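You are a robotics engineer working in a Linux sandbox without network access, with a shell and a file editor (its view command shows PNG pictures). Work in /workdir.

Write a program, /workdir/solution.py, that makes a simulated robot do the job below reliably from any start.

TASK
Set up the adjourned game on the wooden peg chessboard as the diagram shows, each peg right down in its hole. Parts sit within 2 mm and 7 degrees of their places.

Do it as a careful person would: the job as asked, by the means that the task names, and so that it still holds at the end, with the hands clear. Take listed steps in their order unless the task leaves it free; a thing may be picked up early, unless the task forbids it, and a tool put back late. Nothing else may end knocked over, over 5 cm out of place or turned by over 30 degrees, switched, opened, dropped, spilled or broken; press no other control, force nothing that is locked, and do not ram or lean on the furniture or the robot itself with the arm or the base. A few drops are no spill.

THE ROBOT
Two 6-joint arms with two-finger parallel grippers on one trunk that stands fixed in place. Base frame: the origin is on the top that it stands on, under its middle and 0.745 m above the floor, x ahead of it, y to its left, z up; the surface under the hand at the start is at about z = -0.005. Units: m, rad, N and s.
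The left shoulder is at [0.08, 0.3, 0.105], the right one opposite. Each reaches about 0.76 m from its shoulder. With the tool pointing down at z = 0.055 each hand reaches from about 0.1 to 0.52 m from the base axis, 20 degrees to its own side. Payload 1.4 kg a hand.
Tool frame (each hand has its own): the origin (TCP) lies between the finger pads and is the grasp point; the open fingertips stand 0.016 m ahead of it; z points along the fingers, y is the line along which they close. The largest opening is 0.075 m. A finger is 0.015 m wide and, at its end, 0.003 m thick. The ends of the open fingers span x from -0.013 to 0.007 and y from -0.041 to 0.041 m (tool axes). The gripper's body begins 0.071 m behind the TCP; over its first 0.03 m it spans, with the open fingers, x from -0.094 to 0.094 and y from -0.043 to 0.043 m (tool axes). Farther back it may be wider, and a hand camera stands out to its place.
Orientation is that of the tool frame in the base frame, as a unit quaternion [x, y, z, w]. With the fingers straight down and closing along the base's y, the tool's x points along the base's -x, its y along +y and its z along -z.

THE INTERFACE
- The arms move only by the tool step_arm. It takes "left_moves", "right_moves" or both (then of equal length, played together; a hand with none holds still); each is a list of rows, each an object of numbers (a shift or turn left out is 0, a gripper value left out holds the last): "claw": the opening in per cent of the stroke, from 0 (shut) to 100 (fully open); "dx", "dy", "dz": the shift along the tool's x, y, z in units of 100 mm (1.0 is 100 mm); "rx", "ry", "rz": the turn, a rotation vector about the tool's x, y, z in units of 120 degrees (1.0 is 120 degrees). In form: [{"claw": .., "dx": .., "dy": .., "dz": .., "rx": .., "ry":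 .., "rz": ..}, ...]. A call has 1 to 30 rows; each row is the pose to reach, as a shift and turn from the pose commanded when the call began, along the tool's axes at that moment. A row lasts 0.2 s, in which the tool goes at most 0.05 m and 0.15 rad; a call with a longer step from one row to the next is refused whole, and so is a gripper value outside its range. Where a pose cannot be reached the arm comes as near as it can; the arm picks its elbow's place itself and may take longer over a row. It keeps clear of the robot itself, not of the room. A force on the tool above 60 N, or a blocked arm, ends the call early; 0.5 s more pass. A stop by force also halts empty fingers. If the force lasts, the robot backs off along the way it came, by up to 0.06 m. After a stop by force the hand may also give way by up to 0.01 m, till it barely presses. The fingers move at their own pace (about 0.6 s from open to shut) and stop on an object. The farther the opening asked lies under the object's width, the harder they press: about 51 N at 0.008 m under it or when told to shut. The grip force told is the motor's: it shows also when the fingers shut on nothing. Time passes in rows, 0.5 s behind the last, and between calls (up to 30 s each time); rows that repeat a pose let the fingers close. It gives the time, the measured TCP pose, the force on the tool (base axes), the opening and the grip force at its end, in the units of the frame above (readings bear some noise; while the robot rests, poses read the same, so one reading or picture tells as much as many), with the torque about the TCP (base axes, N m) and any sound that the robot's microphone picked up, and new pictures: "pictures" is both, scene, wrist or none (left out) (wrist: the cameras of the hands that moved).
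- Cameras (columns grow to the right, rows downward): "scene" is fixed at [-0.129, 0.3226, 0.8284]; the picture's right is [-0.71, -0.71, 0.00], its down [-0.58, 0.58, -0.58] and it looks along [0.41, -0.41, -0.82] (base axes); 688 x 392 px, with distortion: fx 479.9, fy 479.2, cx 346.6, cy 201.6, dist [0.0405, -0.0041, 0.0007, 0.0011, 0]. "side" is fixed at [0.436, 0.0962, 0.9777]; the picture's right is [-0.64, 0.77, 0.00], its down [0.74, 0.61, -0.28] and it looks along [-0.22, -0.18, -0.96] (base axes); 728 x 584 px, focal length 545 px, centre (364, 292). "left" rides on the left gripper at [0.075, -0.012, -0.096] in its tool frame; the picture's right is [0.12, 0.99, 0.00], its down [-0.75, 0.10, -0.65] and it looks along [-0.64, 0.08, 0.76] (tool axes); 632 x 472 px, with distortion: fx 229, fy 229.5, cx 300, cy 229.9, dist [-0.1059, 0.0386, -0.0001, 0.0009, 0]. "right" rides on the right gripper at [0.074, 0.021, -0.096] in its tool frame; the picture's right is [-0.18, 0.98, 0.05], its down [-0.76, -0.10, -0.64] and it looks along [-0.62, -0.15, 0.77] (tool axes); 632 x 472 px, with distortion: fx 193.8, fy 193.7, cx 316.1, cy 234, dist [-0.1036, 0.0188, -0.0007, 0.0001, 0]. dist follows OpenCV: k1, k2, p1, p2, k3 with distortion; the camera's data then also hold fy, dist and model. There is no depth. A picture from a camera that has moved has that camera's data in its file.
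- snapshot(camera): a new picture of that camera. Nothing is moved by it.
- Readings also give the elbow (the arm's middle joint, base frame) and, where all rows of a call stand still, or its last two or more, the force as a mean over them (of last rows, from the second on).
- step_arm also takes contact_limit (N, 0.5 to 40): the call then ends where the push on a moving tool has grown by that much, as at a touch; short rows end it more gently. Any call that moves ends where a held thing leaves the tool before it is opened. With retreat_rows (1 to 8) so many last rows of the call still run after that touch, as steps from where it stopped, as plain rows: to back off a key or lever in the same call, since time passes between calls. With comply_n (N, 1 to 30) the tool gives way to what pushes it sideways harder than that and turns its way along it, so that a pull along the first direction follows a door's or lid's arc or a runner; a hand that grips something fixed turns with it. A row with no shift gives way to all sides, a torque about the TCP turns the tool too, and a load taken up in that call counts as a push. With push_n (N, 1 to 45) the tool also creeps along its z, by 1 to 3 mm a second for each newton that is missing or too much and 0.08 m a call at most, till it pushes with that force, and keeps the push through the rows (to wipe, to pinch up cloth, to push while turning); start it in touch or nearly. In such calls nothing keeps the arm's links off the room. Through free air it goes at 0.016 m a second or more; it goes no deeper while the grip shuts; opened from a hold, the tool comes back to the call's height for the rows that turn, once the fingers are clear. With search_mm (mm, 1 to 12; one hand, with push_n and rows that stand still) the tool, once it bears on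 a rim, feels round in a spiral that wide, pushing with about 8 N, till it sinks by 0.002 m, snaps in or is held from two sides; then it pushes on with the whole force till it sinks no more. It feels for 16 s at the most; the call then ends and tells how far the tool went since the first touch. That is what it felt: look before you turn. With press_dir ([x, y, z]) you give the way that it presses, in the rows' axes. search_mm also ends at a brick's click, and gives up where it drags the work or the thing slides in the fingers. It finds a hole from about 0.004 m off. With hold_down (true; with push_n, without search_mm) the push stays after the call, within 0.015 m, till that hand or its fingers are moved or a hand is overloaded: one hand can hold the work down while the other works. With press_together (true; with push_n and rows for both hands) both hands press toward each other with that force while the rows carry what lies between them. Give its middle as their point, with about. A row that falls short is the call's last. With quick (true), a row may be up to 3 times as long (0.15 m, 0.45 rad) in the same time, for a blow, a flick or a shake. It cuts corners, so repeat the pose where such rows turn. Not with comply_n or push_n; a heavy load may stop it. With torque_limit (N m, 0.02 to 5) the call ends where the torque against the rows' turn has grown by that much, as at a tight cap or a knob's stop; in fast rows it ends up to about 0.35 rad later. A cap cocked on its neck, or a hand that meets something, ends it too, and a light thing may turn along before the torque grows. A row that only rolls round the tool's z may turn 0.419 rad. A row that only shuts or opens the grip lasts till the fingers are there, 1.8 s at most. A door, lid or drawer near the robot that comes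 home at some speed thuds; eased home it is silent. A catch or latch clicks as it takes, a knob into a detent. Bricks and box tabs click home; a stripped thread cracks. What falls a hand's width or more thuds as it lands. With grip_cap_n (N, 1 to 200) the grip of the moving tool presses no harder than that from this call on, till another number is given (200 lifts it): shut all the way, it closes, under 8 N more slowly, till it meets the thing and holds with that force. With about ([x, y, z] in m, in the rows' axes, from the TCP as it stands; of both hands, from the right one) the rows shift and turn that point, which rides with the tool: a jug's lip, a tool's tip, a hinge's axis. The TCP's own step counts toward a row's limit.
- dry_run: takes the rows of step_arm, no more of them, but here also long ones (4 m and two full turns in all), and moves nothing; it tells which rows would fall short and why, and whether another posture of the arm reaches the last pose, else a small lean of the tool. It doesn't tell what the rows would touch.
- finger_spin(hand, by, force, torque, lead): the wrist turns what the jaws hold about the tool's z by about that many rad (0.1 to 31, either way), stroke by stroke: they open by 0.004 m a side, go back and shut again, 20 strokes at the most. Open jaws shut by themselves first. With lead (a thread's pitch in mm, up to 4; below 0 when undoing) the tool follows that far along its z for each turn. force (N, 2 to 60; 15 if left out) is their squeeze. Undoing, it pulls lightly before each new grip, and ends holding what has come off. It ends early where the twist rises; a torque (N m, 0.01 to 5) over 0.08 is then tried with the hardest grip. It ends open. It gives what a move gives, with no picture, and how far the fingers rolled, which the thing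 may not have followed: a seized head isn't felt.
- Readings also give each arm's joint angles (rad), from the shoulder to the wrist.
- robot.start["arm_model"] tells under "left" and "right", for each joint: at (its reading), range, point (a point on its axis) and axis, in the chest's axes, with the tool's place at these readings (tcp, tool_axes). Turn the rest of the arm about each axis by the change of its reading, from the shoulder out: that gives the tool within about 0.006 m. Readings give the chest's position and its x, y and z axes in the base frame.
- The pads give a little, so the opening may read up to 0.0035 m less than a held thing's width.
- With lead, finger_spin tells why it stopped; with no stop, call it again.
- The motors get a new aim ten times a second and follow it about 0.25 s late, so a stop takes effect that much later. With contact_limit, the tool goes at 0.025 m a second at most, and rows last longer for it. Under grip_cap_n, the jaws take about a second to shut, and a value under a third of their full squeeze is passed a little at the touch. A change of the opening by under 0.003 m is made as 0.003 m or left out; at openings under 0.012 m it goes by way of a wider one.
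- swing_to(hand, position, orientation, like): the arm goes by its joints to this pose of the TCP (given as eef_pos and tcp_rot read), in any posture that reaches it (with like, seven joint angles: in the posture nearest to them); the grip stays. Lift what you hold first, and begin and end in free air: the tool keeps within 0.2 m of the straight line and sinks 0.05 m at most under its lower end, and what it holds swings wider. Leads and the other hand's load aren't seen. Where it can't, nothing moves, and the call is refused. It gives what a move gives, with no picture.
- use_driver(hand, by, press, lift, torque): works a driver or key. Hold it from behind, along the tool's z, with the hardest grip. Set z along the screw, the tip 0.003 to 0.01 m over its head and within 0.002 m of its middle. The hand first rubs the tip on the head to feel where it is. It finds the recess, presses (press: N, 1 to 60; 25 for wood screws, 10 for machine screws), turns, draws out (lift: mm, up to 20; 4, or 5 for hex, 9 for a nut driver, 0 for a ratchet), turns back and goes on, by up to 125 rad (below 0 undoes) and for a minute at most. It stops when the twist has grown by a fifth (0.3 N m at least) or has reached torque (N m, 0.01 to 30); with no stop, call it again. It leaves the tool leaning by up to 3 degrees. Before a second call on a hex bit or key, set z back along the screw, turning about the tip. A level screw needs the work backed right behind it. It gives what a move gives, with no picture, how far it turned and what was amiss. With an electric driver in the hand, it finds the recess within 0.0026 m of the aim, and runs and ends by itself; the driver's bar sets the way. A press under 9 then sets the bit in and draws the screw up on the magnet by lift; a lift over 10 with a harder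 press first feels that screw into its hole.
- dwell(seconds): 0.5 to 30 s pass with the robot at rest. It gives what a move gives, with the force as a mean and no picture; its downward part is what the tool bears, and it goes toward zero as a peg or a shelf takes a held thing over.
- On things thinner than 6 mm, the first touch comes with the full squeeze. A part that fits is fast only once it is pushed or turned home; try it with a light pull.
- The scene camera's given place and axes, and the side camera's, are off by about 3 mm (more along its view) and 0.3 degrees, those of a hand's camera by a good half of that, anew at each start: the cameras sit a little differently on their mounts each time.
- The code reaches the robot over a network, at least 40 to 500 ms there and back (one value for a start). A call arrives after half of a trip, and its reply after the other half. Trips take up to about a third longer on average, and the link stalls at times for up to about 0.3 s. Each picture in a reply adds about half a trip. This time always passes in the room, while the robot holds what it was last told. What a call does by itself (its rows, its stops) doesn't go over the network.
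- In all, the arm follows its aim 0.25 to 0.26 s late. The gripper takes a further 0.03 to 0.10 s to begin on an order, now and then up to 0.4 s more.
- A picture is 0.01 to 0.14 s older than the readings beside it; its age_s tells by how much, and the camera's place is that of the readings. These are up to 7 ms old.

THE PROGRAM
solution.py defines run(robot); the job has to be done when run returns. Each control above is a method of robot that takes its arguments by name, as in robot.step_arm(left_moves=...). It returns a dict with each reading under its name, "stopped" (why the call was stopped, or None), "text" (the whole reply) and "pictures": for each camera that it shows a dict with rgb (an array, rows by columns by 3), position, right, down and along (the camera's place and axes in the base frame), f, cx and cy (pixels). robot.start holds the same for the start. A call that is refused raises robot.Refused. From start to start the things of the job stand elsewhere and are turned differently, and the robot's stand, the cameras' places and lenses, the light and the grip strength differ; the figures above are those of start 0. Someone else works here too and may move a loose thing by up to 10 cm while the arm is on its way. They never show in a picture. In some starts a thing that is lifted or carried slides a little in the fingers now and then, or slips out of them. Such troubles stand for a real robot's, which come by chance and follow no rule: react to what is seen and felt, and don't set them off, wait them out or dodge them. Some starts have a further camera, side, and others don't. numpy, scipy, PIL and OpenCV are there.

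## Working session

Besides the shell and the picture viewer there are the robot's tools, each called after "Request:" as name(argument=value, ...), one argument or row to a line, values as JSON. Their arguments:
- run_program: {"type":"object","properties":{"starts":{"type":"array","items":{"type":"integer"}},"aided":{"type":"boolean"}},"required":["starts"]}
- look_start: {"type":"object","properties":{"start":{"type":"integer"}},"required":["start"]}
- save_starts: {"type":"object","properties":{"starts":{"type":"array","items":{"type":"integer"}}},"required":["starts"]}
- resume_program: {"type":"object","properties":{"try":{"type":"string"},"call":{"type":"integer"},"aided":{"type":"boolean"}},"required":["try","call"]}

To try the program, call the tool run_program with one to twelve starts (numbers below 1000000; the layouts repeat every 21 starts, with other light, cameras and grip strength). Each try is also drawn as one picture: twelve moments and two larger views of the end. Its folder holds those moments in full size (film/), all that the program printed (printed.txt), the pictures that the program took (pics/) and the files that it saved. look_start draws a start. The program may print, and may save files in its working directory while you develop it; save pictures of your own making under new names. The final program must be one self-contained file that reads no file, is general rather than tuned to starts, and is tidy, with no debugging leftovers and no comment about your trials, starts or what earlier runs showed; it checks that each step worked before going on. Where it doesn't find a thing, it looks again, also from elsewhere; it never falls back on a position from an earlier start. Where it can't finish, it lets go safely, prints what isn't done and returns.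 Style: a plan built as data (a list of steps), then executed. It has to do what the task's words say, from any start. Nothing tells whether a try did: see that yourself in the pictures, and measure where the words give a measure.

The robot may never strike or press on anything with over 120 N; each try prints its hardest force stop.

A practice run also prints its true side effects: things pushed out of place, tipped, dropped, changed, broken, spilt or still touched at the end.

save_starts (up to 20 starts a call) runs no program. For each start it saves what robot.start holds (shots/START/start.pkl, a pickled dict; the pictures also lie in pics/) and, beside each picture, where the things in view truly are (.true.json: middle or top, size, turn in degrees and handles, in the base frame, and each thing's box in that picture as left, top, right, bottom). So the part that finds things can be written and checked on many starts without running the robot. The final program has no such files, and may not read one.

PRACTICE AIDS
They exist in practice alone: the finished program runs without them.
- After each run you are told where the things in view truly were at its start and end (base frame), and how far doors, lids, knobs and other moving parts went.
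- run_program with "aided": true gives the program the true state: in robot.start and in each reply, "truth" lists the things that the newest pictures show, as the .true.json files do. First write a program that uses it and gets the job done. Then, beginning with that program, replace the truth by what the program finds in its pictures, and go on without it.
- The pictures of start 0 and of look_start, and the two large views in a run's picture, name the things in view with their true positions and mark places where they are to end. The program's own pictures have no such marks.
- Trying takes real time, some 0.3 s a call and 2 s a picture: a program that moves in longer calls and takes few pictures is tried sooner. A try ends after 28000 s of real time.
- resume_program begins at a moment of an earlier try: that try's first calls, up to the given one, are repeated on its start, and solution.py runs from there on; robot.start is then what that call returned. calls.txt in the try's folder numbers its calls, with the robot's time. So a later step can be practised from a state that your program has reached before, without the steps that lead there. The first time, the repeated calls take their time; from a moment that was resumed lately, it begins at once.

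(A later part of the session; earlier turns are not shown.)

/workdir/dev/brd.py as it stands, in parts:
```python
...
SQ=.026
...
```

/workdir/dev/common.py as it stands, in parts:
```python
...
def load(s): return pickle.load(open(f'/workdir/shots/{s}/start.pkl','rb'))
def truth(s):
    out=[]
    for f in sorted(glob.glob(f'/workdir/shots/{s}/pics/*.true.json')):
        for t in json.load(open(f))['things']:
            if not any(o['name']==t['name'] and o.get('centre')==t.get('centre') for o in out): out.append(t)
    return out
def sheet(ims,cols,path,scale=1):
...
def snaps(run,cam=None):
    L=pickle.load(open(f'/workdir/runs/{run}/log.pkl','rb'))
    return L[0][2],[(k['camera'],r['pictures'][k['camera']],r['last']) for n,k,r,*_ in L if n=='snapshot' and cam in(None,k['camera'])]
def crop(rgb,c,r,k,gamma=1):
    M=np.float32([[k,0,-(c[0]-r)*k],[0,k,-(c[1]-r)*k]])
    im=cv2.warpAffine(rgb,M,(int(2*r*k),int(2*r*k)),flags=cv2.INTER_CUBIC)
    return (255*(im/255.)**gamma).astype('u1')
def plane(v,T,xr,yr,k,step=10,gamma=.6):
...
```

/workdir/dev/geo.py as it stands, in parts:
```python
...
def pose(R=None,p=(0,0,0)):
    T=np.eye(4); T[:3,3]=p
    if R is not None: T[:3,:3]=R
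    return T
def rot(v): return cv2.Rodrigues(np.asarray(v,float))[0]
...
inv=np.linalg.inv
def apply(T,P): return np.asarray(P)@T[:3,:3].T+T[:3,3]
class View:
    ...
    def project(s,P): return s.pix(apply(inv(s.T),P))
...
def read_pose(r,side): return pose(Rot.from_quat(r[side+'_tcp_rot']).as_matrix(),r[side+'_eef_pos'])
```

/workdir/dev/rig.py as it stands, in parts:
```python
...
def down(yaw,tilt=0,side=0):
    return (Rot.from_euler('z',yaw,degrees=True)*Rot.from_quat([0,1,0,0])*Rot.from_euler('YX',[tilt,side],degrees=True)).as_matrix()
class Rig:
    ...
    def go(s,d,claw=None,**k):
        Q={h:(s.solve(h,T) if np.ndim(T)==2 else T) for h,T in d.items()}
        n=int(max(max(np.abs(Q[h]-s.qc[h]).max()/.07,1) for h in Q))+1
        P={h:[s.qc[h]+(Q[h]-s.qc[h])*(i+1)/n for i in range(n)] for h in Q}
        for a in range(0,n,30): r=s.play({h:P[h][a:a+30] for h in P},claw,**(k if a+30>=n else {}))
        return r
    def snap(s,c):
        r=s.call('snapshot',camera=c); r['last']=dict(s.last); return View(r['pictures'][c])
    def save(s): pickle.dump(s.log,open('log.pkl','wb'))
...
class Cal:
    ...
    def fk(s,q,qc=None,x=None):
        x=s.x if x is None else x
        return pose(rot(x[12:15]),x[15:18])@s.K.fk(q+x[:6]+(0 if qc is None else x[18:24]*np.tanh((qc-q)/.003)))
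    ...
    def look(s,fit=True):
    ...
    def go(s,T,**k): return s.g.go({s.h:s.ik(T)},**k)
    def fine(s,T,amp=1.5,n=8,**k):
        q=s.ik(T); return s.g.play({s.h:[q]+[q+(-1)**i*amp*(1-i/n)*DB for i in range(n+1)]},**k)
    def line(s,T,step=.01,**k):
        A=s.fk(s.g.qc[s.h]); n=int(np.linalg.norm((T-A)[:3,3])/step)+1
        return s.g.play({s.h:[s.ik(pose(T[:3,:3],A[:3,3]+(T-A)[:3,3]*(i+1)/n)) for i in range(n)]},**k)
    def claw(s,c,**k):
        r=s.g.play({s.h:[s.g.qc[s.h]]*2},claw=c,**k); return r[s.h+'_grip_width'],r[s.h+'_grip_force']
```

View /workdir/start0/pics/000_side.png

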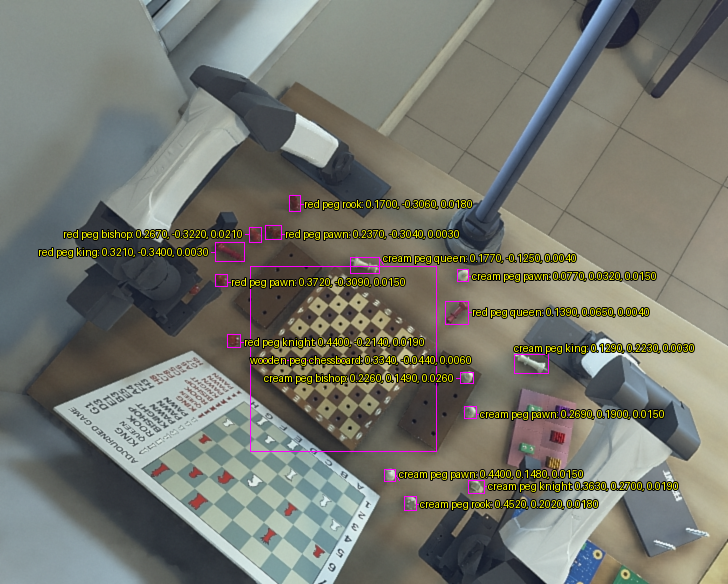

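```bash
cd /workdir/dev && python -c "
from common import *
for s in (4,11,12):
    print(s)
    for t in truth(s): print({k:v for k,v in t.items() if k not in ('box',)})
" | cut -c1-260; ls ../runs/008_start1 ../runs/008_start1/film
```

```text
4
{'name': 'wooden peg chessboard', 'centre': [0.325, -0.088, 0.011], 'size': [0.236, 0.236, 0.022], 'yaw': -93.0, 'tilt': 0, 'foot_top_z': [0.0, 0.022]}
{'name': 'cream peg king', 'centre': [0.409, 0.133, 0.008], 'size': [0.02, 0.02, 0.064], 'yaw': -21.0, 'tilt': 94, 'foot_top_z': [-0.007, 0.022]}
{'name': 'cream peg queen', 'centre': [0.141, 0.032, 0.008], 'size': [0.02, 0.02, 0.057], 'yaw': -66.0, 'tilt': 93, 'foot_top_z': [-0.006, 0.022]}
{'name': 'cream peg rook', 'centre': [0.19, 0.165, 0.022], 'size': [0.02, 0.02, 0.045], 'yaw': -170.0, 'tilt': 0, 'foot_top_z': [0.0, 0.045]}
{'name': 'cream peg bishop', 'centre': [0.315, 0.191, 0.026], 'size': [0.02, 0.02, 0.052], 'yaw': 0.0, 'tilt': 0, 'foot_top_z': [0.0, 0.052]}
{'name': 'cream peg knight', 'centre': [0.475, 0.183, 0.024], 'size': [0.02, 0.02, 0.048], 'yaw': -9.0, 'tilt': 0, 'foot_top_z': [0.0, 0.047]}
{'name': 'cream peg pawn', 'centre': [0.123, -0.03, 0.019], 'size': [0.02, 0.02, 0.039], 'yaw': 65.0, 'tilt': 0, 'foot_top_z': [0.0, 0.039]}
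{'name': 'cream peg pawn', 'centre': [0.528, 0.194, 0.019], 'size': [0.02, 0.02, 0.039], 'yaw': 115.0, 'tilt': 0, 'foot_top_z': [0.0, 0.039]}
{'name': 'cream peg pawn', 'centre': [0.168, -0.062, 0.019], 'size': [0.02, 0.02, 0.039], 'yaw': 40.0, 'tilt': 0, 'foot_top_z': [0.0, 0.039]}
{'name': 'red peg king', 'centre': [0.135, -0.15, 0.008], 'size': [0.02, 0.02, 0.064], 'yaw': -84.0, 'tilt': 94, 'foot_top_z': [-0.007, 0.022]}
{'name': 'red peg queen', 'centre': [0.203, -0.358, 0.008], 'size': [0.02, 0.02, 0.057], 'yaw': -4.0, 'tilt': 93, 'foot_top_z': [-0.006, 0.022]}
{'name': 'red peg rook', 'centre': [0.259, -0.386, 0.022], 'size': [0.02, 0.02, 0.045], 'yaw': -77.0, 'tilt': 0, 'foot_top_z': [0.0, 0.045]}
{'name': 'red peg bishop', 'centre': [0.47, -0.253, 0.026], 'size': [0.02, 0.02, 0.052], 'yaw': -18.0, 'tilt': 0, 'foot_top_z': [0.0, 0.052]}
{'name': 'red peg knight', 'centre': [0.34, -0.404, 0.024], 'size': [0.02, 0.02, 0.048], 'yaw': -152.0, 'tilt': 0, 'foot_top_z': [0.0, 0.047]}
{'name': 'red peg pawn', 'centre': [0.418, -0.243, 0.019], 'size': [0.02, 0.02, 0.039], 'yaw': -56.0, 'tilt': 0, 'foot_top_z': [0.0, 0.039]}
{'name': 'red peg pawn', 'centre': [0.138, -0.222, 0.019], 'size': [0.02, 0.02, 0.039], 'yaw': 159.0, 'tilt': 0, 'foot_top_z': [0.0, 0.039]}
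11
{'name': 'wooden peg chessboard', 'centre': [0.342, -0.045, 0.005], 'size': [0.236, 0.236, 0.022], 'yaw': -90.0, 'tilt': 0, 'foot_top_z': [-0.006, 0.016]}
{'name': 'cream peg king', 'centre': [0.132, 0.125, 0.002], 'size': [0.02, 0.02, 0.064], 'yaw': -41.0, 'tilt': 94, 'foot_top_z': [-0.012, 0.016]}
{'name': 'cream peg queen', 'centre': [0.374, 0.219, 0.003], 'size': [0.02, 0.02, 0.057], 'yaw': -10.0, 'tilt': 93, 'foot_top_z': [-0.011, 0.016]}
{'name': 'cream peg rook', 'centre': [0.425, 0.214, 0.016], 'size': [0.02, 0.02, 0.045], 'yaw': 60.0, 'tilt': 0, 'foot_top_z': [-0.006, 0.039]}
{'name': 'cream peg bishop', 'centre': [0.113, 0.025, 0.02], 'size': [0.02, 0.02, 0.052], 'yaw': -131.0, 'tilt': 0, 'foot_top_z': [-0.006, 0.046]}
{'name': 'cream peg knight', 'centre': [0.481, 0.131, 0.018], 'size': [0.02, 0.02, 0.048], 'yaw': 116.0, 'tilt': 0, 'foot_top_z': [-0.006, 0.042]}
{'name': 'cream peg pawn', 'centre': [0.222, 0.126, 0.014], 'size': [0.02, 0.02, 0.039], 'yaw': 151.0, 'tilt': 0, 'foot_top_z': [-0.006, 0.033]}
{'name': 'cream peg pawn', 'centre': [0.126, -0.049, 0.014], 'size': [0.02, 0.02, 0.039], 'yaw': -69.0, 'tilt': 0, 'foot_top_z': [-0.006, 0.033]}
{'name': 'cream peg pawn', 'centre': [0.158, -0.002, 0.014], 'size': [0.02, 0.02, 0.039], 'yaw': -70.0, 'tilt': 0, 'foot_top_z': [-0.006, 0.033]}
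{'name': 'red peg king', 'centre': [0.436, -0.206, 0.002], 'size': [0.02, 0.02, 0.064], 'yaw': -131.0, 'tilt': 94, 'foot_top_z': [-0.012, 0.016]}
{'name': 'red peg queen', 'centre': [0.116, -0.191, 0.003], 'size': [0.02, 0.02, 0.057], 'yaw': -168.0, 'tilt': 93, 'foot_top_z': [-0.011, 0.016]}
{'name': 'red peg rook', 'centre': [0.148, -0.094, 0.016], 'size': [0.02, 0.02, 0.045], 'yaw': -53.0, 'tilt': 0, 'foot_top_z': [-0.006, 0.039]}
{'name': 'red peg bishop', 'centre': [0.329, -0.346, 0.02], 'size': [0.02, 0.02, 0.052], 'yaw': -20.0, 'tilt': 0, 'foot_top_z': [-0.006, 0.046]}
{'name': 'red peg knight', 'centre': [0.285, -0.359, 0.018], 'size': [0.02, 0.02, 0.048], 'yaw': -28.0, 'tilt': 0, 'foot_top_z': [-0.006, 0.042]}
{'name': 'red peg pawn', 'centre': [0.179, -0.053, 0.014], 'size': [0.02, 0.02, 0.039], 'yaw': -161.0, 'tilt': 0, 'foot_top_z': [-0.006, 0.033]}
{'name': 'red peg pawn', 'centre': [0.413, -0.331, 0.014], 'size': [0.02, 0.02, 0.039], 'yaw': 66.0, 'tilt': 0, 'foot_top_z': [-0.006, 0.033]}
12
{'name': 'wooden peg chessboard', 'centre': [0.344, 0.005, 0.008], 'size': [0.236, 0.236, 0.022], 'yaw': -91.0, 'tilt': 0, 'foot_top_z': [-0.003, 0.019]}
{'name': 'cream peg king', 'centre': [0.127, 0.228, 0.005], 'size': [0.02, 0.02, 0.064], 'yaw': 150.0, 'tilt': 94, 'foot_top_z': [-0.01, 0.019]}
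{'name': 'cream peg queen', 'centre': [0.434, 0.16, 0.005], 'size': [0.02, 0.02, 0.057], 'yaw': -21.0, 'tilt': 93, 'foot_top_z': [-0.009, 0.019]}
{'name': 'cream peg rook', 'centre': [0.093, 0.104, 0.019], 'size': [0.02, 0.02, 0.045], 'yaw': -59.0, 'tilt': 0, 'foot_top_z': [-0.003, 0.042]}
{'name': 'cream peg bishop', 'centre': [0.48, 0.248, 0.022], 'size': [0.02, 0.02, 0.052], 'yaw': -173.0, 'tilt': 0, 'foot_top_z': [-0.003, 0.048]}
{'name': 'cream peg knight', 'centre': [0.427, 0.244, 0.02], 'size': [0.02, 0.02, 0.048], 'yaw': 37.0, 'tilt': 0, 'foot_top_z': [-0.003, 0.044]}
{'name': 'cream peg pawn', 'centre': [0.2, 0.223, 0.016], 'size': [0.02, 0.02, 0.039], 'yaw': 11.0, 'tilt': 0, 'foot_top_z': [-0.003, 0.036]}
{'name': 'cream peg pawn', 'centre': [0.143, 0.024, 0.016], 'size': [0.02, 0.02, 0.039], 'yaw': 18.0, 'tilt': 0, 'foot_top_z': [-0.003, 0.036]}
{'name': 'cream peg pawn', 'centre': [0.183, -0.112, 0.016], 'size': [0.02, 0.02, 0.039], 'yaw': -24.0, 'tilt': 0, 'foot_top_z': [-0.003, 0.036]}
{'name': 'red peg king', 'centre': [0.275, -0.269, 0.005], 'size': [0.02, 0.02, 0.064], 'yaw': 78.0, 'tilt': 94, 'foot_top_z': [-0.012, 0.021]}
{'name': 'red peg queen', 'centre': [0.468, -0.213, 0.005], 'size': [0.02, 0.02, 0.057], 'yaw': -132.0, 'tilt': 93, 'foot_top_z': [-0.009, 0.019]}
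{'name': 'red peg rook', 'centre': [0.394, -0.337, 0.019], 'size': [0.02, 0.02, 0.045], 'yaw': 28.0, 'tilt': 0, 'foot_top_z': [-0.003, 0.042]}
{'name': 'red peg bishop', 'centre': [0.137, -0.13, 0.022], 'size': [0.02, 0.02, 0.052], 'yaw': -77.0, 'tilt': 0, 'foot_top_z': [-0.003, 0.048]}
{'name': 'red peg knight', 'centre': [0.427, -0.139, 0.02], 'size': [0.02, 0.02, 0.048], 'yaw': 156.0, 'tilt': 0, 'foot_top_z': [-0.003, 0.044]}
{'name': 'red peg pawn', 'centre': [0.16, -0.18, 0.016], 'size': [0.02, 0.02, 0.039], 'yaw': 62.0, 'tilt': 0, 'foot_top_z': [-0.003, 0.036]}
{'name': 'red peg pawn', 'centre': [0.363, -0.276, 0.016], 'size': [0.02, 0.02, 0.039], 'yaw': 127.0, 'tilt': 0, 'foot_top_z': [-0.003, 0.036]}
../runs/008_start1:
calls.txt
film
film.png
log.pkl
pics
printed.txt
solution.py

../runs/008_start1/film:
00_0s.png
01_15s.png
02_27s.png
03_43s.png
04_60s.png
05_73s.png
06_89s.png
07_102s.png
08_115s.png
09_132s.png
10_148s.png
11_166s.png
```

```bash
cd /workdir/dev && cat > a.py <<'E'
from common import *; from geo import *
st=load(12); print(st['pictures'].keys())
ims=[]
for c in st['pictures']:
    v=View(st['pictures'][c])
    ims.append(plane(v,pose(None,[0,0,.005]),(50,560),(-380,300),1.0,50,.8))
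sheet(ims[:4],4,'/workdir/v/a.png')
E
python a.py
```

```text
dict_keys(['scene', 'right', 'left', 'side'])
```

View /workdir/v/a.png

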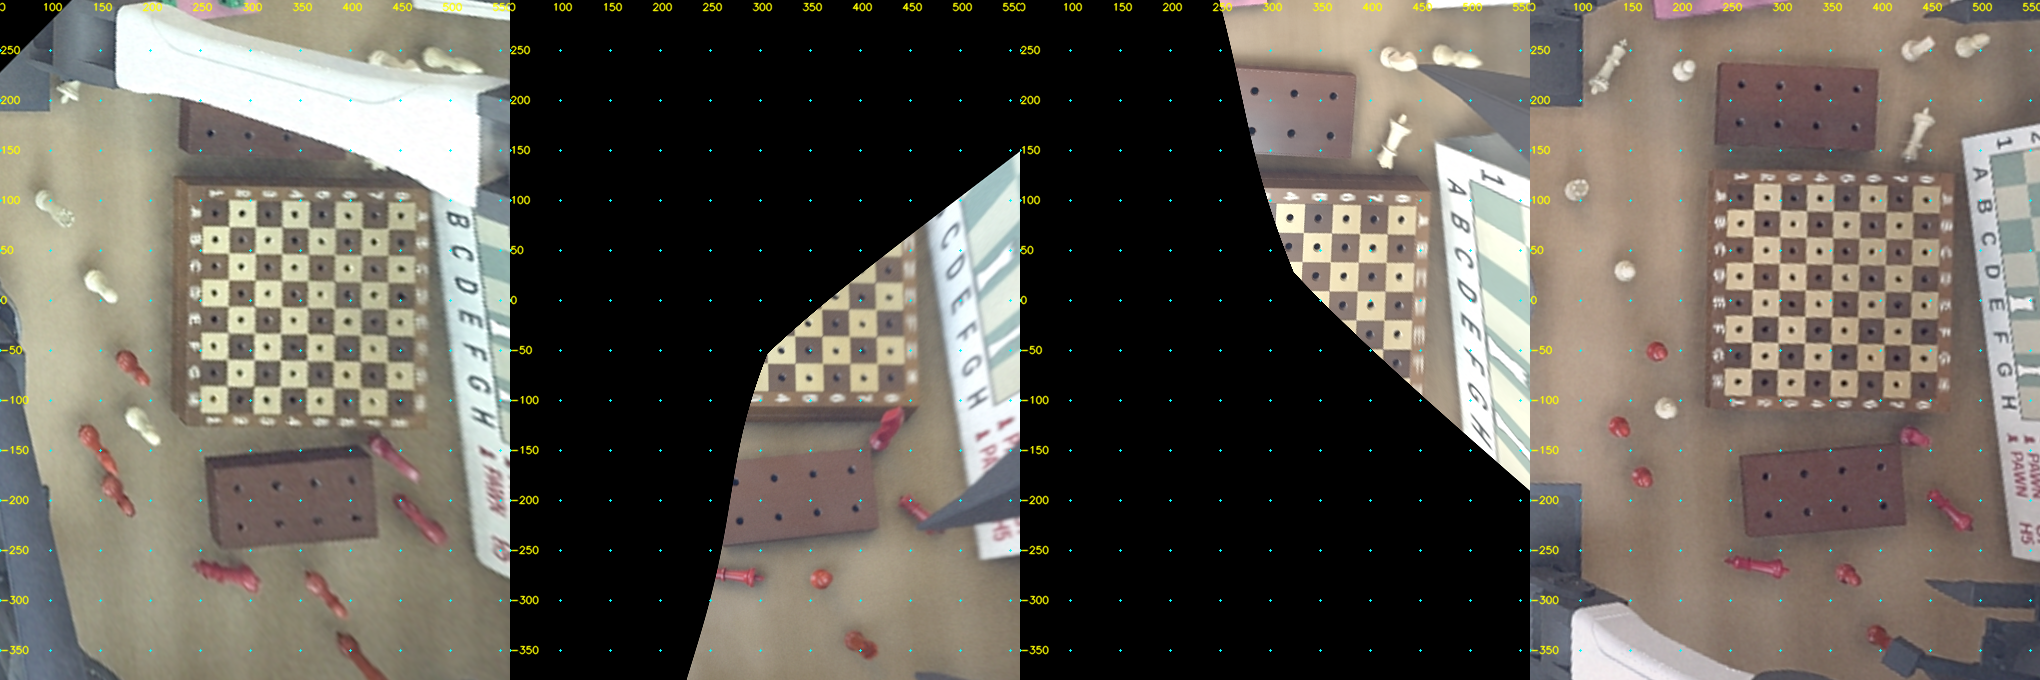

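```bash
cd /workdir/dev && cat > a.py <<'E'
from common import *; from geo import *
ims=[]
for s in (4,11):
  st=load(s)
  for c in st['pictures']:
    if c in('left','right'): continue
    v=View(st['pictures'][c])
    ims.append(plane(v,pose(None,[0,0,.005]),(50,520),(-420,280),1.0,50,.8))
sheet(ims[:4],len(ims),'/workdir/v/a.png')
E
python a.py
```

```text
(no output)
```

View /workdir/v/a.png

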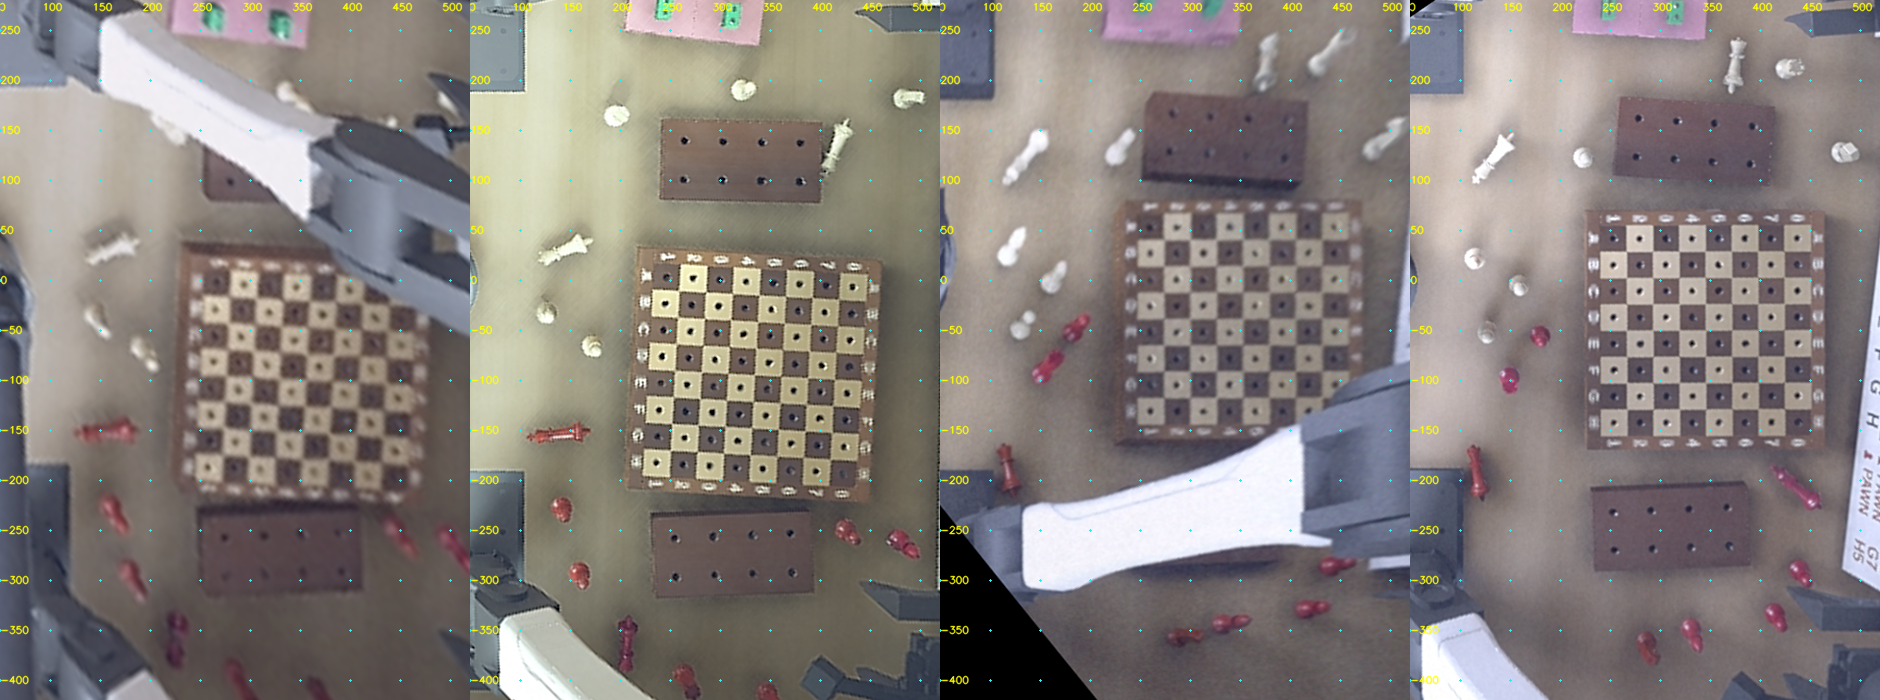

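```bash
cd /workdir/dev && cat > a.py <<'E'
from common import *; from rig import *
st=load(11); K={h:Kin(st,h) for h in('left','right')}
print(K['left'].rng.T,K['right'].rng.T)
def rel(x,z,s,ang=-45):
    a=np.radians(ang); X=np.array([np.sin(a),0,np.cos(a)]); Z=np.array([0,s,0.]); R=np.c_[X,np.cross(Z,X),Z]
    return pose(R,np.array([x,0,z])-X*.007)
pts=np.array([[0,0,16],[-94,45,-60],[-94,-45,-60],[8,45,-88],[8,-45,-88],[90,0,-96],[-44,0,-150]])/1000
rng=np.random.default_rng(0); out=[]
for i in range(1500):
    par=[rng.uniform(-120,40),rng.uniform(-90,10),rng.uniform(-60,60),rng.uniform(.2,.36),rng.uniform(-.05,.1),rng.uniform(.15,.28)]
    T=pose(down(*par[:3]),par[3:]); 
    q,e=K['left'].ik(T,[0.8,0.3,1.3,1,1.57,0])
    if e>1e-4: continue
    s=1 if T[1,1]>0 else -1
    m=min((q-K['left'].rng[:,0]).min(),(K['left'].rng[:,1]-q).min()); low=apply(T,pts)[:,2].min(); p=[0.8,.3,1.3,0,1.57,0]
    for x,z in((.04,-.025),(.04,.04),(.01,.05)):
        U=T@rel(x,z,s); p,e=K['right'].ik(U,p)
        if e>1e-4: m=-1;break
        m=min(m,(p-K['right'].rng[:,0]).min(),(K['right'].rng[:,1]-p).min()); low=min(low,apply(U,pts)[:,2].min())
    if low>.11: out.append((m,low,par,q,p))
out.sort(key=lambda o:-o[0])
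for o in out[:14]: print(round(o[0],2),round(o[1],3),np.array(o[2]),o[3],o[4])
E
python a.py
```

```text
[[-2.58 -1.54  0.03 -1.54  0.03 -2.06]
 [ 3.02  2.06  3.05  1.54  3.11  2.06]] [[-2.58 -1.54  0.03 -1.54  0.03 -2.06]
 [ 3.02  2.06  3.05  1.54  3.11  2.06]]
0.75 0.13 [-17.02  -2.74  48.37   0.22  -0.01   0.17] [0.73 0.01 1.87 0.78 0.84 0.6 ] [ 1.2  -0.48  2.29  0.61  1.56 -0.87]
0.74 0.123 [ -4.59 -22.98  48.76   0.27   0.06   0.17] [ 0.49 -0.27  2.13  0.56  0.94  0.47] [ 1.12 -0.19  2.2   0.32  1.61 -1.32]
0.72 0.191 [  2.95 -24.06  47.05   0.22   0.05   0.24] [ 0.71 -0.5   2.01  0.78  1.23  0.74] [ 1.25 -0.34  2.07  0.57  1.6  -1.34]
0.69 0.183 [-26.29 -49.81  47.14   0.29  -0.04   0.26] [ 0.72 -0.1   1.74  0.49  0.96  0.2 ] [ 1.24 -0.45  2.25  0.44  2.27 -1.37]
0.69 0.152 [ -3.07 -33.39  57.39   0.27   0.1    0.2 ] [ 0.29 -0.45  2.22  0.55  0.73  0.3 ] [ 1.28 -0.02  1.93  0.5   1.9  -1.32]
0.69 0.212 [-23.38 -38.48  39.93   0.3   -0.01   0.27] [0.68 0.01 1.48 0.85 1.06 0.24] [ 1.1  -0.43  2.19  0.37  1.93 -1.37]
0.65 0.118 [-9.68 -9.18 59.56  0.29 -0.    0.16] [0.53 0.07 1.99 0.43 0.68 0.59] [ 0.97 -0.19  2.07  0.72  1.48 -1.24]
0.62 0.141 [-31.74 -48.1   37.6    0.35   0.07   0.22] [ 0.34 -0.04  1.72  0.75  0.77 -0.2 ] [ 1.15  0.05  2.1  -0.06  2.16 -1.44]
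0.62 0.198 [ -3.53 -29.23  40.12   0.23   0.07   0.25] [ 0.66 -0.43  1.87  0.91  1.24  0.55] [ 1.26 -0.31  2.13  0.36  1.68 -1.34]
0.62 0.171 [  6.05 -21.93  43.47   0.22   0.02   0.22] [ 0.84 -0.4   2.    0.72  1.39  0.87] [ 1.11 -0.47  2.25  0.5   1.4  -1.44]
0.58 0.162 [ -9.25 -30.99  36.02   0.3    0.02   0.22] [ 0.67 -0.11  1.76  0.75  1.25  0.45] [ 0.95 -0.37  2.37  0.11  1.48 -1.47]
0.58 0.131 [ -6.65 -11.08  35.9    0.25   0.07   0.18] [ 0.55 -0.17  1.9   0.96  1.09  0.49] [ 1.12 -0.24  2.31  0.13  1.41 -1.14]
0.57 0.127 [ -5.24 -41.55  59.94   0.32   0.07   0.18] [ 0.3  -0.23  2.21  0.23  0.68  0.25] [ 1.15  0.01  2.05  0.29  1.96 -1.48]
0.57 0.184 [-12.15 -47.27  40.89   0.24  -0.01   0.26] [ 0.95 -0.35  1.9   0.57  1.46  0.48] [ 1.32 -0.61  2.38  0.32  2.04 -1.49]
```

```bash
cd /workdir && cat > solution.py <<'E'
import sys; sys.path.insert(0,'/workdir/dev')
from rig import *
def rel(x,z,s,ang=-45):
    a=np.radians(ang); X=np.array([np.sin(a),0,np.cos(a)]); Z=np.array([0,s,0.]); R=np.c_[X,np.cross(Z,X),Z]
    return pose(R,np.array([x,0,z])-X*.007)
def run(robot):
    g=Rig(robot); H=('left','right'); tz=-.006; B=pose(rot([0,0,-np.pi/2]),[.342,-.045,tz+.022])
    M={h:inv(read_pose(robot.start,h))@View(robot.start['pictures'][h]).T for h in H}
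    L,R=[Cal(g,h,B,M[h]) for h in H]
    def tag(t): g.log[-1][2]['last']['tag']=t
    def exact(A,T):
        C=T.copy()
        for i in range(2):
            A.fine(C); E=A.fk(g.q(A.h),g.qc[A.h]); C[:3,3]+=(T-E)[:3,3]*(i==0)
        return C
    try:
        for y,t,p in [(-50,-10,[.35,.04,.13]),(-100,0,[.33,.02,.09]),(0,0,[.31,-.0,.08]),(-50,-30,[.40,-.05,.12]),(-40,10,[.28,.04,.09]),(-90,0,[.40,.06,.1])]:
            L.go(pose(down(y,t),p),claw=100); L.look()
        for p,sq,off in (([.222,.126],(0,3),0),([.158,-.002],(1,1),.002)):
            T=lambda z:pose(down(-50),[*p,tz+z])
            L.go(T(.1),claw=45); L.line(T(.06)); L.line(T(.036)); exact(L,T(.036)); L.look(False); tag('at')
            print(L.claw(0,grip_cap_n=30)); L.line(T(.1)); L.look(False); tag('held')
            h=apply(B,[(sq[0]-3.5)*SQ,(sq[1]-3.5)*SQ,0]); U=lambda z:pose(down(-40),h+[off,0,.036+z])
            L.go(U(.04)); L.line(U(.006)); C=exact(L,U(.003)); v=L.look(False); tag('hover'); print('hover err',(v.tool-U(.003))[:3,3]*1000)
            for d in (2,4,6,8,10,12,14,17,20,25):
                r=L.fine(pose(None,[0,0,-d/1000])@C,.8,4); E=L.fk(g.q('left'),g.qc['left'])
                print(d-3,(E-U(0))[:3,3]*1000,r['left_force'],r.get('sound'),r['left_grip_width'])
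                if d in(12,25): L.look(False); tag('in%d'%d)
            print(r['text'])
            L.line(pose(None,[0,0,-.012])@C); L.claw(40); L.line(U(.06)); L.look(False); tag('out')
        p=np.array([.132,.125]); az=49; u=np.array([np.cos(np.radians(az)),np.sin(np.radians(az))])
        T=lambda z:pose(down(az-180),[*(p-u*.021),tz+z])
        L.go(T(.1),claw=45); L.line(T(.03)); exact(L,T(.0175)); L.look(False); tag('K at')
        print(L.claw(0,grip_cap_n=20)); L.line(T(.1)); L.look(False); tag('K up')
        P=pose(down(-17,-10,48),[.25,0,.19]); L.go(P); L.fine(P)
        W=lambda x,z:P@rel(x,z,1)
        R.go(pose(None,[0,0,.06])@g.cmd['right']@pose(rot([0,-.5,0])),claw=0)
        R.go(W(.04,-.025)@pose(None,[0,0,-.06])); 
        def both(t):
            for h in H: g.snap(h); tag(t)
        both('20N')
        print(L.claw(0,grip_cap_n=6)); both('6N')
        R.line(W(.04,-.025))
        for a in (110,80,50,15):
            r=R.line(W(.042*np.sin(np.radians(a)),.01+.042*np.cos(np.radians(a))),.003); print(a,r['left_grip_width'],r['left_grip_force'],(inv(L.fk(g.q('left')))@R.fk(g.q('right')))[:3,3]*1000); both('a%d'%a)
        print(r['text'])
        print(L.claw(0,grip_cap_n=40)); R.line(W(.04,.05)); both('end')
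    finally: g.save()
E
```

```text
(no output)
```

Request:
run_program(
  starts=[11],
  aided=true,
)

```text
start 11: the program ran to its end; ended at 174 s after 108 calls; force stops 0; side effects: none; picture: runs/010_start11/film.png
truly, at the start (base frame, m): wooden peg chessboard middle [0.342, -0.045, 0.005], turned -90.0 degrees; cream peg king middle [0.132, 0.125, 0.002], turned -41.0 degrees; cream peg queen middle [0.374, 0.219, 0.003], turned -10.0 degrees; cream peg rook middle [0.425, 0.214, 0.016], turned 60.0 degrees; cream peg bishop middle [0.113, 0.025, 0.02], turned -131.0 degrees; cream peg knight middle [0.481, 0.131, 0.018], turned 116.0 degrees; cream peg pawn middle [0.222, 0.126, 0.014], turned 151.0 degrees; cream peg pawn middle [0.126, -0.049, 0.014], turned -69.0 degrees; cream peg pawn middle [0.158, -0.002, 0.014], turned -70.0 degrees; red peg king middle [0.436, -0.206, 0.002], turned -131.0 degrees; red peg queen middle [0.116, -0.191, 0.003], turned -168.0 degrees; red peg rook middle [0.148, -0.094, 0.016], turned -53.0 degrees; red peg bishop middle [0.329, -0.346, 0.02], turned -20.0 degrees; red peg knight middle [0.285, -0.359, 0.018], turned -28.0 degrees; red peg pawn middle [0.179, -0.053, 0.014], turned -161.0 degrees; red peg pawn middle [0.413, -0.331, 0.014], turned 66.0 degrees
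truly, at the end (base frame, m): wooden peg chessboard middle [0.342, -0.045, 0.005], turned -90.0 degrees; cream peg king middle [0.111, 0.061, 0.002], turned 98.0 degrees; cream peg queen middle [0.374, 0.219, 0.003], turned -10.0 degrees; cream peg rook middle [0.425, 0.214, 0.016], turned 60.0 degrees; cream peg bishop middle [0.113, 0.025, 0.02], turned -131.0 degrees; cream peg knight middle [0.481, 0.131, 0.018], turned 116.0 degrees; cream peg pawn middle [0.329, 0.046, 0.027], turned 160.0 degrees; cream peg pawn middle [0.126, -0.049, 0.014], turned -69.0 degrees; cream peg pawn middle [0.277, 0.02, 0.027], turned -59.0 degrees; red peg king middle [0.436, -0.206, 0.002], turned -131.0 degrees; red peg queen middle [0.116, -0.191, 0.003], turned -168.0 degrees; red peg rook middle [0.148, -0.094, 0.016], turned -53.0 degrees; red peg bishop middle [0.329, -0.346, 0.02], turned -20.0 degrees; red peg knight middle [0.285, -0.359, 0.018], turned -28.0 degrees; red peg pawn middle [0.179, -0.053, 0.014], turned -161.0 degrees; red peg pawn middle [0.413, -0.331, 0.014], turned 66.0 degrees
-0.0, 0.0, 0.1048]
chest axes: [[1.0, 0.0, 0.0001], [0.0, 1.0, 0.0], [-0.0001, 0.0, 1.0]]
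(0.0115, 25.6)
hover err [ 0.15  0.62 -1.34]
-1 [-1.25  0.53  1.84] [-0.6, 0.0, 0.0] None 0.0115
1 [-0.49  0.21  1.73] [0.0, 0.0, -0.1] None 0.0115
3 [-0.82 -0.39 -1.21] [0.9, -0.4, -0.2] None 0.0115
5 [-0.89  0.32 -1.94] [-0.5, -1.4, 0.7] None 0.0115
7 [-1.04  0.97 -3.46] [0.4, -0.4, 0.7] None 0.0115
9 [-1.98  1.62 -5.6 ] [1.1, -0.2, 0.4] None 0.0115
11 [-2.59  0.99 -6.82] [-0.4, -0.2, -0.1] None 0.0115
14 [-2.09  1.34 -9.57] [0.8, 0.2, 0.4] None 0.0115
17 [-2.19  1.26 -9.64] [0.2, -1.3, 4.8] None 0.0115
22 [-2.91  0.63 -9.95] [-0.7, 0.5, 7.4] None 0.0115
time_s: 123.7
left_eef_pos: [0.2817, 0.0229, 0.0456]
left_tcp_rot: [0.375, 0.927, 0.002, -0.012]
left_force: [-0.7, 0.5, 7.4]
left_torque: [0.03, -0.03, -0.06]
left_grip_width: 0.0115
left_grip_force: 28.1
left_joint angles: [0.878, 0.543, 0.0, 1.454, 1.169, 1.564, 0.108]
left_elbow: [0.16, 0.1799, 0.331]
right_eef_pos: [0.399, -0.2942, 0.1201]
right_tcp_rot: [-0.001, 1.0, 0.006, -0.01]
right_force: [-0.1, 0.1, 0.6]
right_torque: [0.01, 0.03, -0.03]
right_grip_width: 0.075
right_grip_force: 0.1
right_joint angles: [0.01, 0.454, 0.0, 1.29, 1.417, 1.559, 0.007]
right_elbow: [0.196, -0.2991, 0.3421]
left joints allow a turn about the tool's z of: [2.269, -1.92]
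chest position: [-0.0, 0.0, 0.1048]
chest axes: [[1.0, 0.0, 0.0001], [0.0, 1.0, 0.0], [-0.0001, 0.0, 1.0]]
(0.0125, 19.4)
STOP stopped in row 9 (left hand): the held thing left the tool; the commanded pose is now the measured one
(0.0, 43.7)
110 0.0 44.1 [-177.84  118.84  -87.22]
80 0.0 43.7 [-178.03  117.88  -85.46]
50 0.0 43.8 [-187.29  110.5   -69.71]
15 0.0 43.6 [-207.84  114.35  -53.35]
time_s: 170.2
left_eef_pos: [0.149, 0.0614, 0.1106]
left_tcp_rot: [0.676, 0.716, -0.17, 0.033]
left_force: [0.8, 0.0, -0.8]
left_torque: [0.0, -0.01, -0.02]
left_grip_width: 0.0
left_grip_force: 43.6
left_joint angles: [1.084, -0.082, 0.0, 1.957, 1.089, 1.269, -0.403]
left_elbow: [0.059, 0.3007, 0.3679]
right_eef_pos: [0.292, -0.1132, 0.1937]
right_tcp_rot: [-0.611, 0.726, -0.004, 0.316]
right_force: [0.3, 0.6, 0.8]
right_torque: [-0.04, -0.06, -0.03]
right_grip_width: 0.0
right_grip_force: 39.5
right_joint angles: [0.803, -0.326, 0.0, 1.934, 0.895, 1.642, -0.618]
right_elbow: [0.0148, -0.347, 0.355]
right joints allow a turn about the tool's z of: [2.793, -1.396]
chest position: [-0.0, 0.0, 0.1048]
chest axes: [[1.0, 0.0, 0.0], [0.0, 1.0, 0.0], [0.0, 0.0, 1.0]]
(0.0, 44.0)
```

```bash
cd /workdir/dev && head -14 ../runs/010_start11/printed.txt; cat > a.py <<'E'
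from common import *; from geo import *
st,S=snaps('010_start11','left')
ims=[]
for c,p,l in S:
    if l.get('tag') in('at','held','hover','in12','in25','out','K at','K up'):
        v=View(p); v.T=inv(read_pose(l,c))@v.T
        im=crop(v.rgb,v.project(np.array([0.01,0,.015])),60,2.6,.8); cv2.putText(im,l['tag'],(5,15),0,.5,(255,255,0)); ims.append(im)
sheet(ims,5,'/workdir/v/a.png')
E
python a.py
```

```text
ik bad 2.0822920860679932e-10 [0.83 0.65 1.14 1.55 1.55 0.06]
ik bad 6.545706449763509e-10 [ 0.69  0.77  0.86  1.54  1.57 -0.95]
no board None
(0.0116, 24.8)
hover err [0.2  0.48 0.79]
-1 [-0.1  -1.02  2.39] [0.6, -0.4, 0.3] None 0.0116
1 [0.02 0.93 0.9 ] [-0.3, -0.9, -0.1] None 0.0116
3 [-0.06  0.49 -0.39] [0.5, -1.3, 1.1] None 0.0116
5 [ 0.16 -0.14 -0.43] [0.4, 0.3, -0.2] None 0.0116
7 [-0.79  0.92 -4.48] [-0.2, 0.2, 0.5] None 0.0116
9 [-0.81  0.74 -5.24] [0.6, 0.0, 0.2] None 0.0116
11 [-1.28  0.14 -5.51] [0.8, -0.7, 0.6] None 0.0116
14 [-0.88  0.64 -9.67] [0.6, -0.2, 2.8] None 0.0116
17 [-0.92  0.66 -9.59] [0.0, 0.7, 3.1] None 0.0116
```

View /workdir/v/a.png

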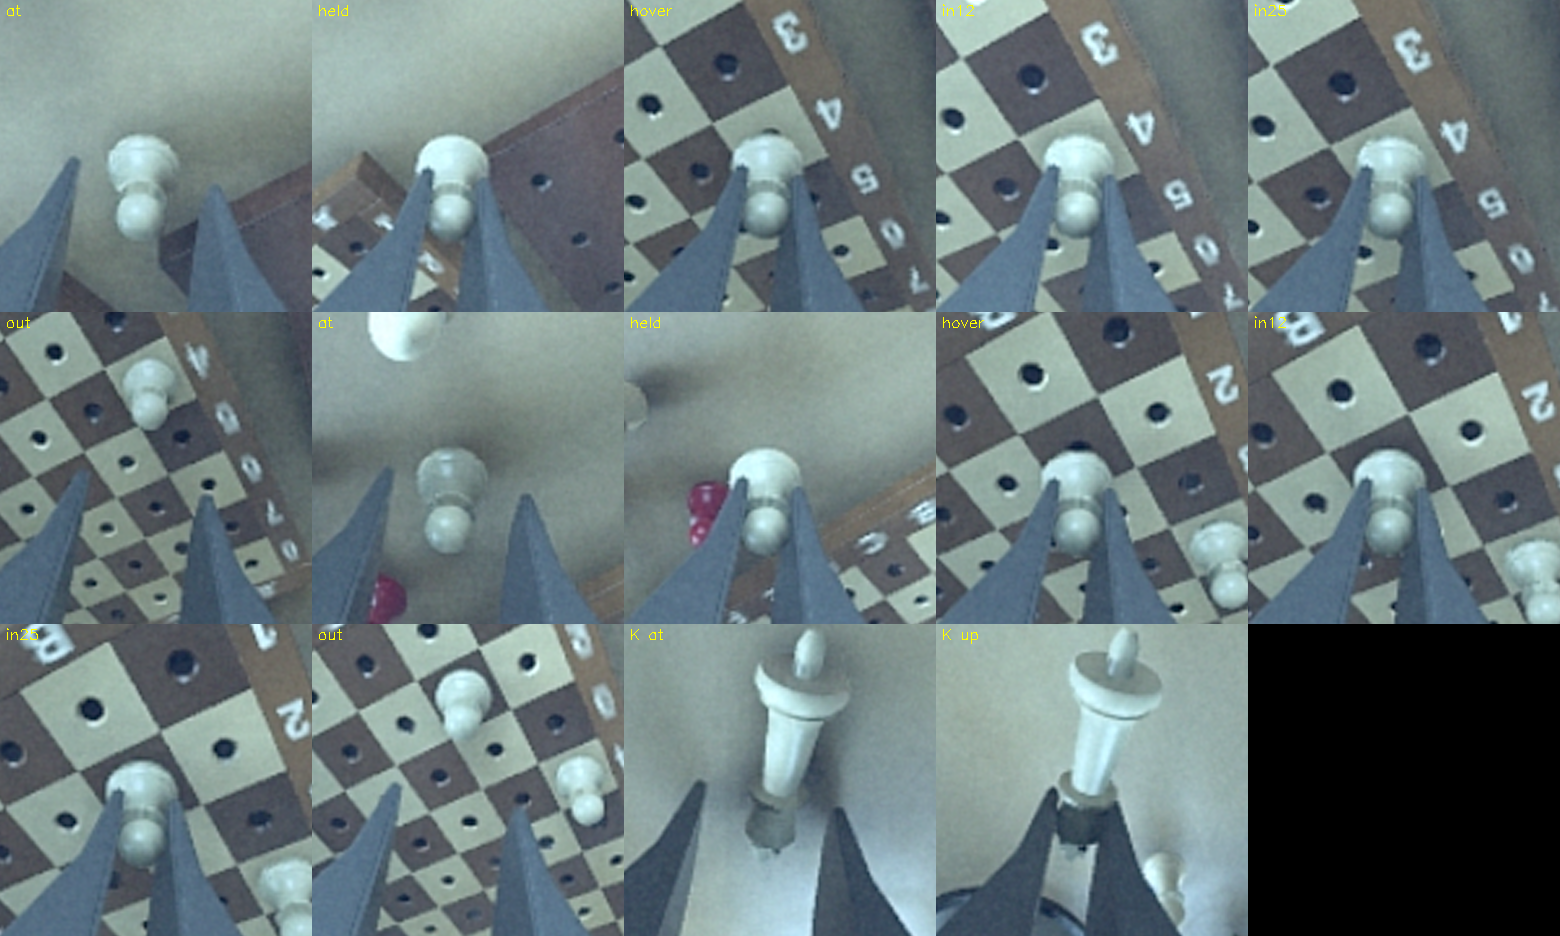

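```bash
cd /workdir && python - <<'E'
s=open('solution.py').read()
a=s.index("        for p,sq,off in"); b=s.index("        p=np.array([.132,.125])")
s=s[:a]+s[b:]
s=s.replace("        print(r['text'])\n","")
open('solution.py','w').write(s)
E
```

```text
(no output)
```

Request:
run_program(
  starts=[32,53],
  aided=true,
)

```text
start 32: the program ran to its end; ended at 82 s after 48 calls; force stops 0; side effects: pc cream king is still touched; picture: runs/011_start32/film.png
truly, at the start (base frame, m): wooden peg chessboard middle [0.342, -0.045, 0.005], turned -90.0 degrees; cream peg king middle [0.131, 0.123, 0.002], turned -40.0 degrees; cream peg queen middle [0.373, 0.217, 0.003], turned -8.0 degrees; cream peg rook middle [0.425, 0.214, 0.016], turned 60.0 degrees; cream peg bishop middle [0.113, 0.025, 0.02], turned -131.0 degrees; cream peg knight middle [0.481, 0.131, 0.018], turned 116.0 degrees; cream peg pawn middle [0.222, 0.126, 0.014], turned 151.0 degrees; cream peg pawn middle [0.126, -0.049, 0.014], turned -69.0 degrees; cream peg pawn middle [0.158, -0.002, 0.014], turned -70.0 degrees; red peg king middle [0.437, -0.207, 0.002], turned -132.0 degrees; red peg queen middle [0.117, -0.193, 0.003], turned -168.0 degrees; red peg rook middle [0.148, -0.094, 0.016], turned -53.0 degrees; red peg bishop middle [0.329, -0.346, 0.02], turned -20.0 degrees; red peg knight middle [0.285, -0.359, 0.018], turned -28.0 degrees; red peg pawn middle [0.179, -0.053, 0.014], turned -161.0 degrees; red peg pawn middle [0.413, -0.331, 0.014], turned 66.0 degrees
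truly, at the end (base frame, m): wooden peg chessboard middle [0.342, -0.045, 0.005], turned -90.0 degrees; cream peg king middle [0.25, -0.024, 0.167], turned 86.0 degrees; cream peg queen middle [0.373, 0.217, 0.003], turned -8.0 degrees; cream peg rook middle [0.425, 0.214, 0.016], turned 60.0 degrees; cream peg bishop middle [0.113, 0.025, 0.02], turned -131.0 degrees; cream peg knight middle [0.481, 0.131, 0.018], turned 116.0 degrees; cream peg pawn middle [0.222, 0.126, 0.014], turned 151.0 degrees; cream peg pawn middle [0.126, -0.049, 0.014], turned -69.0 degrees; cream peg pawn middle [0.158, -0.002, 0.014], turned -70.0 degrees; red peg king middle [0.437, -0.207, 0.002], turned -132.0 degrees; red peg queen middle [0.117, -0.193, 0.003], turned -168.0 degrees; red peg rook middle [0.148, -0.094, 0.016], turned -53.0 degrees; red peg bishop middle [0.329, -0.346, 0.02], turned -20.0 degrees; red peg knight middle [0.285, -0.359, 0.018], turned -28.0 degrees; red peg pawn middle [0.179, -0.053, 0.014], turned -161.0 degrees; red peg pawn middle [0.413, -0.331, 0.014], turned 66.0 degrees
ik bad 2.1351484265799776e-10 [0.83 0.65 1.14 1.55 1.55 0.06]
ik bad 5.826087838550889e-10 [ 0.69  0.76  0.87  1.54  1.57 -0.95]
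(0.0126, 19.8)
(0.0126, 20.3)
110 0.0126 19.6 [ 45.01  -1.84 -22.84]
80 0.0126 19.8 [46.8  -3.53 -9.64]
50 0.0126 18.8 [38.02 -1.53 18.44]
15 0.0126 19.0 [16.61 -1.54 36.02]
(0.0122, 31.1)

start 53: the program ran to its end; ended at 78 s after 48 calls; force stops 0; side effects: pc cream king is still touched; picture: runs/011_start53/film.png
truly, at the start (base frame, m): wooden peg chessboard middle [0.342, -0.045, 0.005], turned -90.0 degrees; cream peg king middle [0.13, 0.122, 0.002], turned -40.0 degrees; cream peg queen middle [0.372, 0.219, 0.003], turned -7.0 degrees; cream peg rook middle [0.425, 0.214, 0.016], turned 60.0 degrees; cream peg bishop middle [0.113, 0.025, 0.02], turned -131.0 degrees; cream peg knight middle [0.481, 0.131, 0.018], turned 116.0 degrees; cream peg pawn middle [0.222, 0.126, 0.014], turned 151.0 degrees; cream peg pawn middle [0.126, -0.049, 0.014], turned -69.0 degrees; cream peg pawn middle [0.158, -0.002, 0.014], turned -70.0 degrees; red peg king middle [0.434, -0.204, 0.002], turned -131.0 degrees; red peg queen middle [0.117, -0.196, 0.003], turned -168.0 degrees; red peg rook middle [0.148, -0.094, 0.016], turned -53.0 degrees; red peg bishop middle [0.329, -0.346, 0.02], turned -20.0 degrees; red peg knight middle [0.285, -0.359, 0.018], turned -28.0 degrees; red peg pawn middle [0.179, -0.053, 0.014], turned -161.0 degrees; red peg pawn middle [0.413, -0.331, 0.014], turned 66.0 degrees
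truly, at the end (base frame, m): wooden peg chessboard middle [0.342, -0.045, 0.005], turned -90.0 degrees; cream peg king middle [0.25, -0.025, 0.167], turned 82.0 degrees; cream peg queen middle [0.372, 0.219, 0.003], turned -7.0 degrees; cream peg rook middle [0.425, 0.214, 0.016], turned 60.0 degrees; cream peg bishop middle [0.113, 0.025, 0.02], turned -131.0 degrees; cream peg knight middle [0.481, 0.131, 0.018], turned 116.0 degrees; cream peg pawn middle [0.222, 0.126, 0.014], turned 151.0 degrees; cream peg pawn middle [0.126, -0.049, 0.014], turned -69.0 degrees; cream peg pawn middle [0.158, -0.002, 0.014], turned -70.0 degrees; red peg king middle [0.434, -0.204, 0.002], turned -131.0 degrees; red peg queen middle [0.117, -0.196, 0.003], turned -168.0 degrees; red peg rook middle [0.148, -0.094, 0.016], turned -53.0 degrees; red peg bishop middle [0.329, -0.346, 0.02], turned -20.0 degrees; red peg knight middle [0.285, -0.359, 0.018], turned -28.0 degrees; red peg pawn middle [0.179, -0.053, 0.014], turned -161.0 degrees; red peg pawn middle [0.413, -0.331, 0.014], turned 66.0 degrees
ik bad 2.331475019621366e-10 [0.83 0.65 1.13 1.56 1.54 0.07]
ik bad 6.511538972607224e-10 [ 0.69  0.77  0.86  1.55  1.57 -0.94]
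(0.0125, 19.8)
(0.0125, 19.2)
110 0.0125 19.3 [ 44.59  -4.56 -24.57]
80 0.0125 19.0 [47.2  -4.   -9.31]
50 0.0125 19.0 [40.61 -3.52 11.24]
15 0.0125 17.9 [21.29 -2.15 28.03]
(0.0122, 30.8)
```

```bash
cd /workdir/dev && cat > a.py <<'E'
from common import *; from geo import *
import sys
ims=[]
for run in sys.argv[1:]:
  for cam in('left','right'):
    st,S=snaps(run,cam)
    for c,p,l in S:
      if l.get('tag') and l['tag'][0]!='K':
        v=View(p); v.T=inv(read_pose(l,c))@v.T
        im=crop(v.rgb,v.project(np.array([0.015,0,.015])),v.f[0]*.42,240/v.f[0]/.84,.8); cv2.putText(im,l['tag'],(5,15),0,.5,(255,255,0)); ims.append(im)
sheet(ims,len(ims)//2//len(sys.argv[1:]),'/workdir/v/a.png')
E
python a.py 011_start32 011_start53
```

```text
(no output)
```

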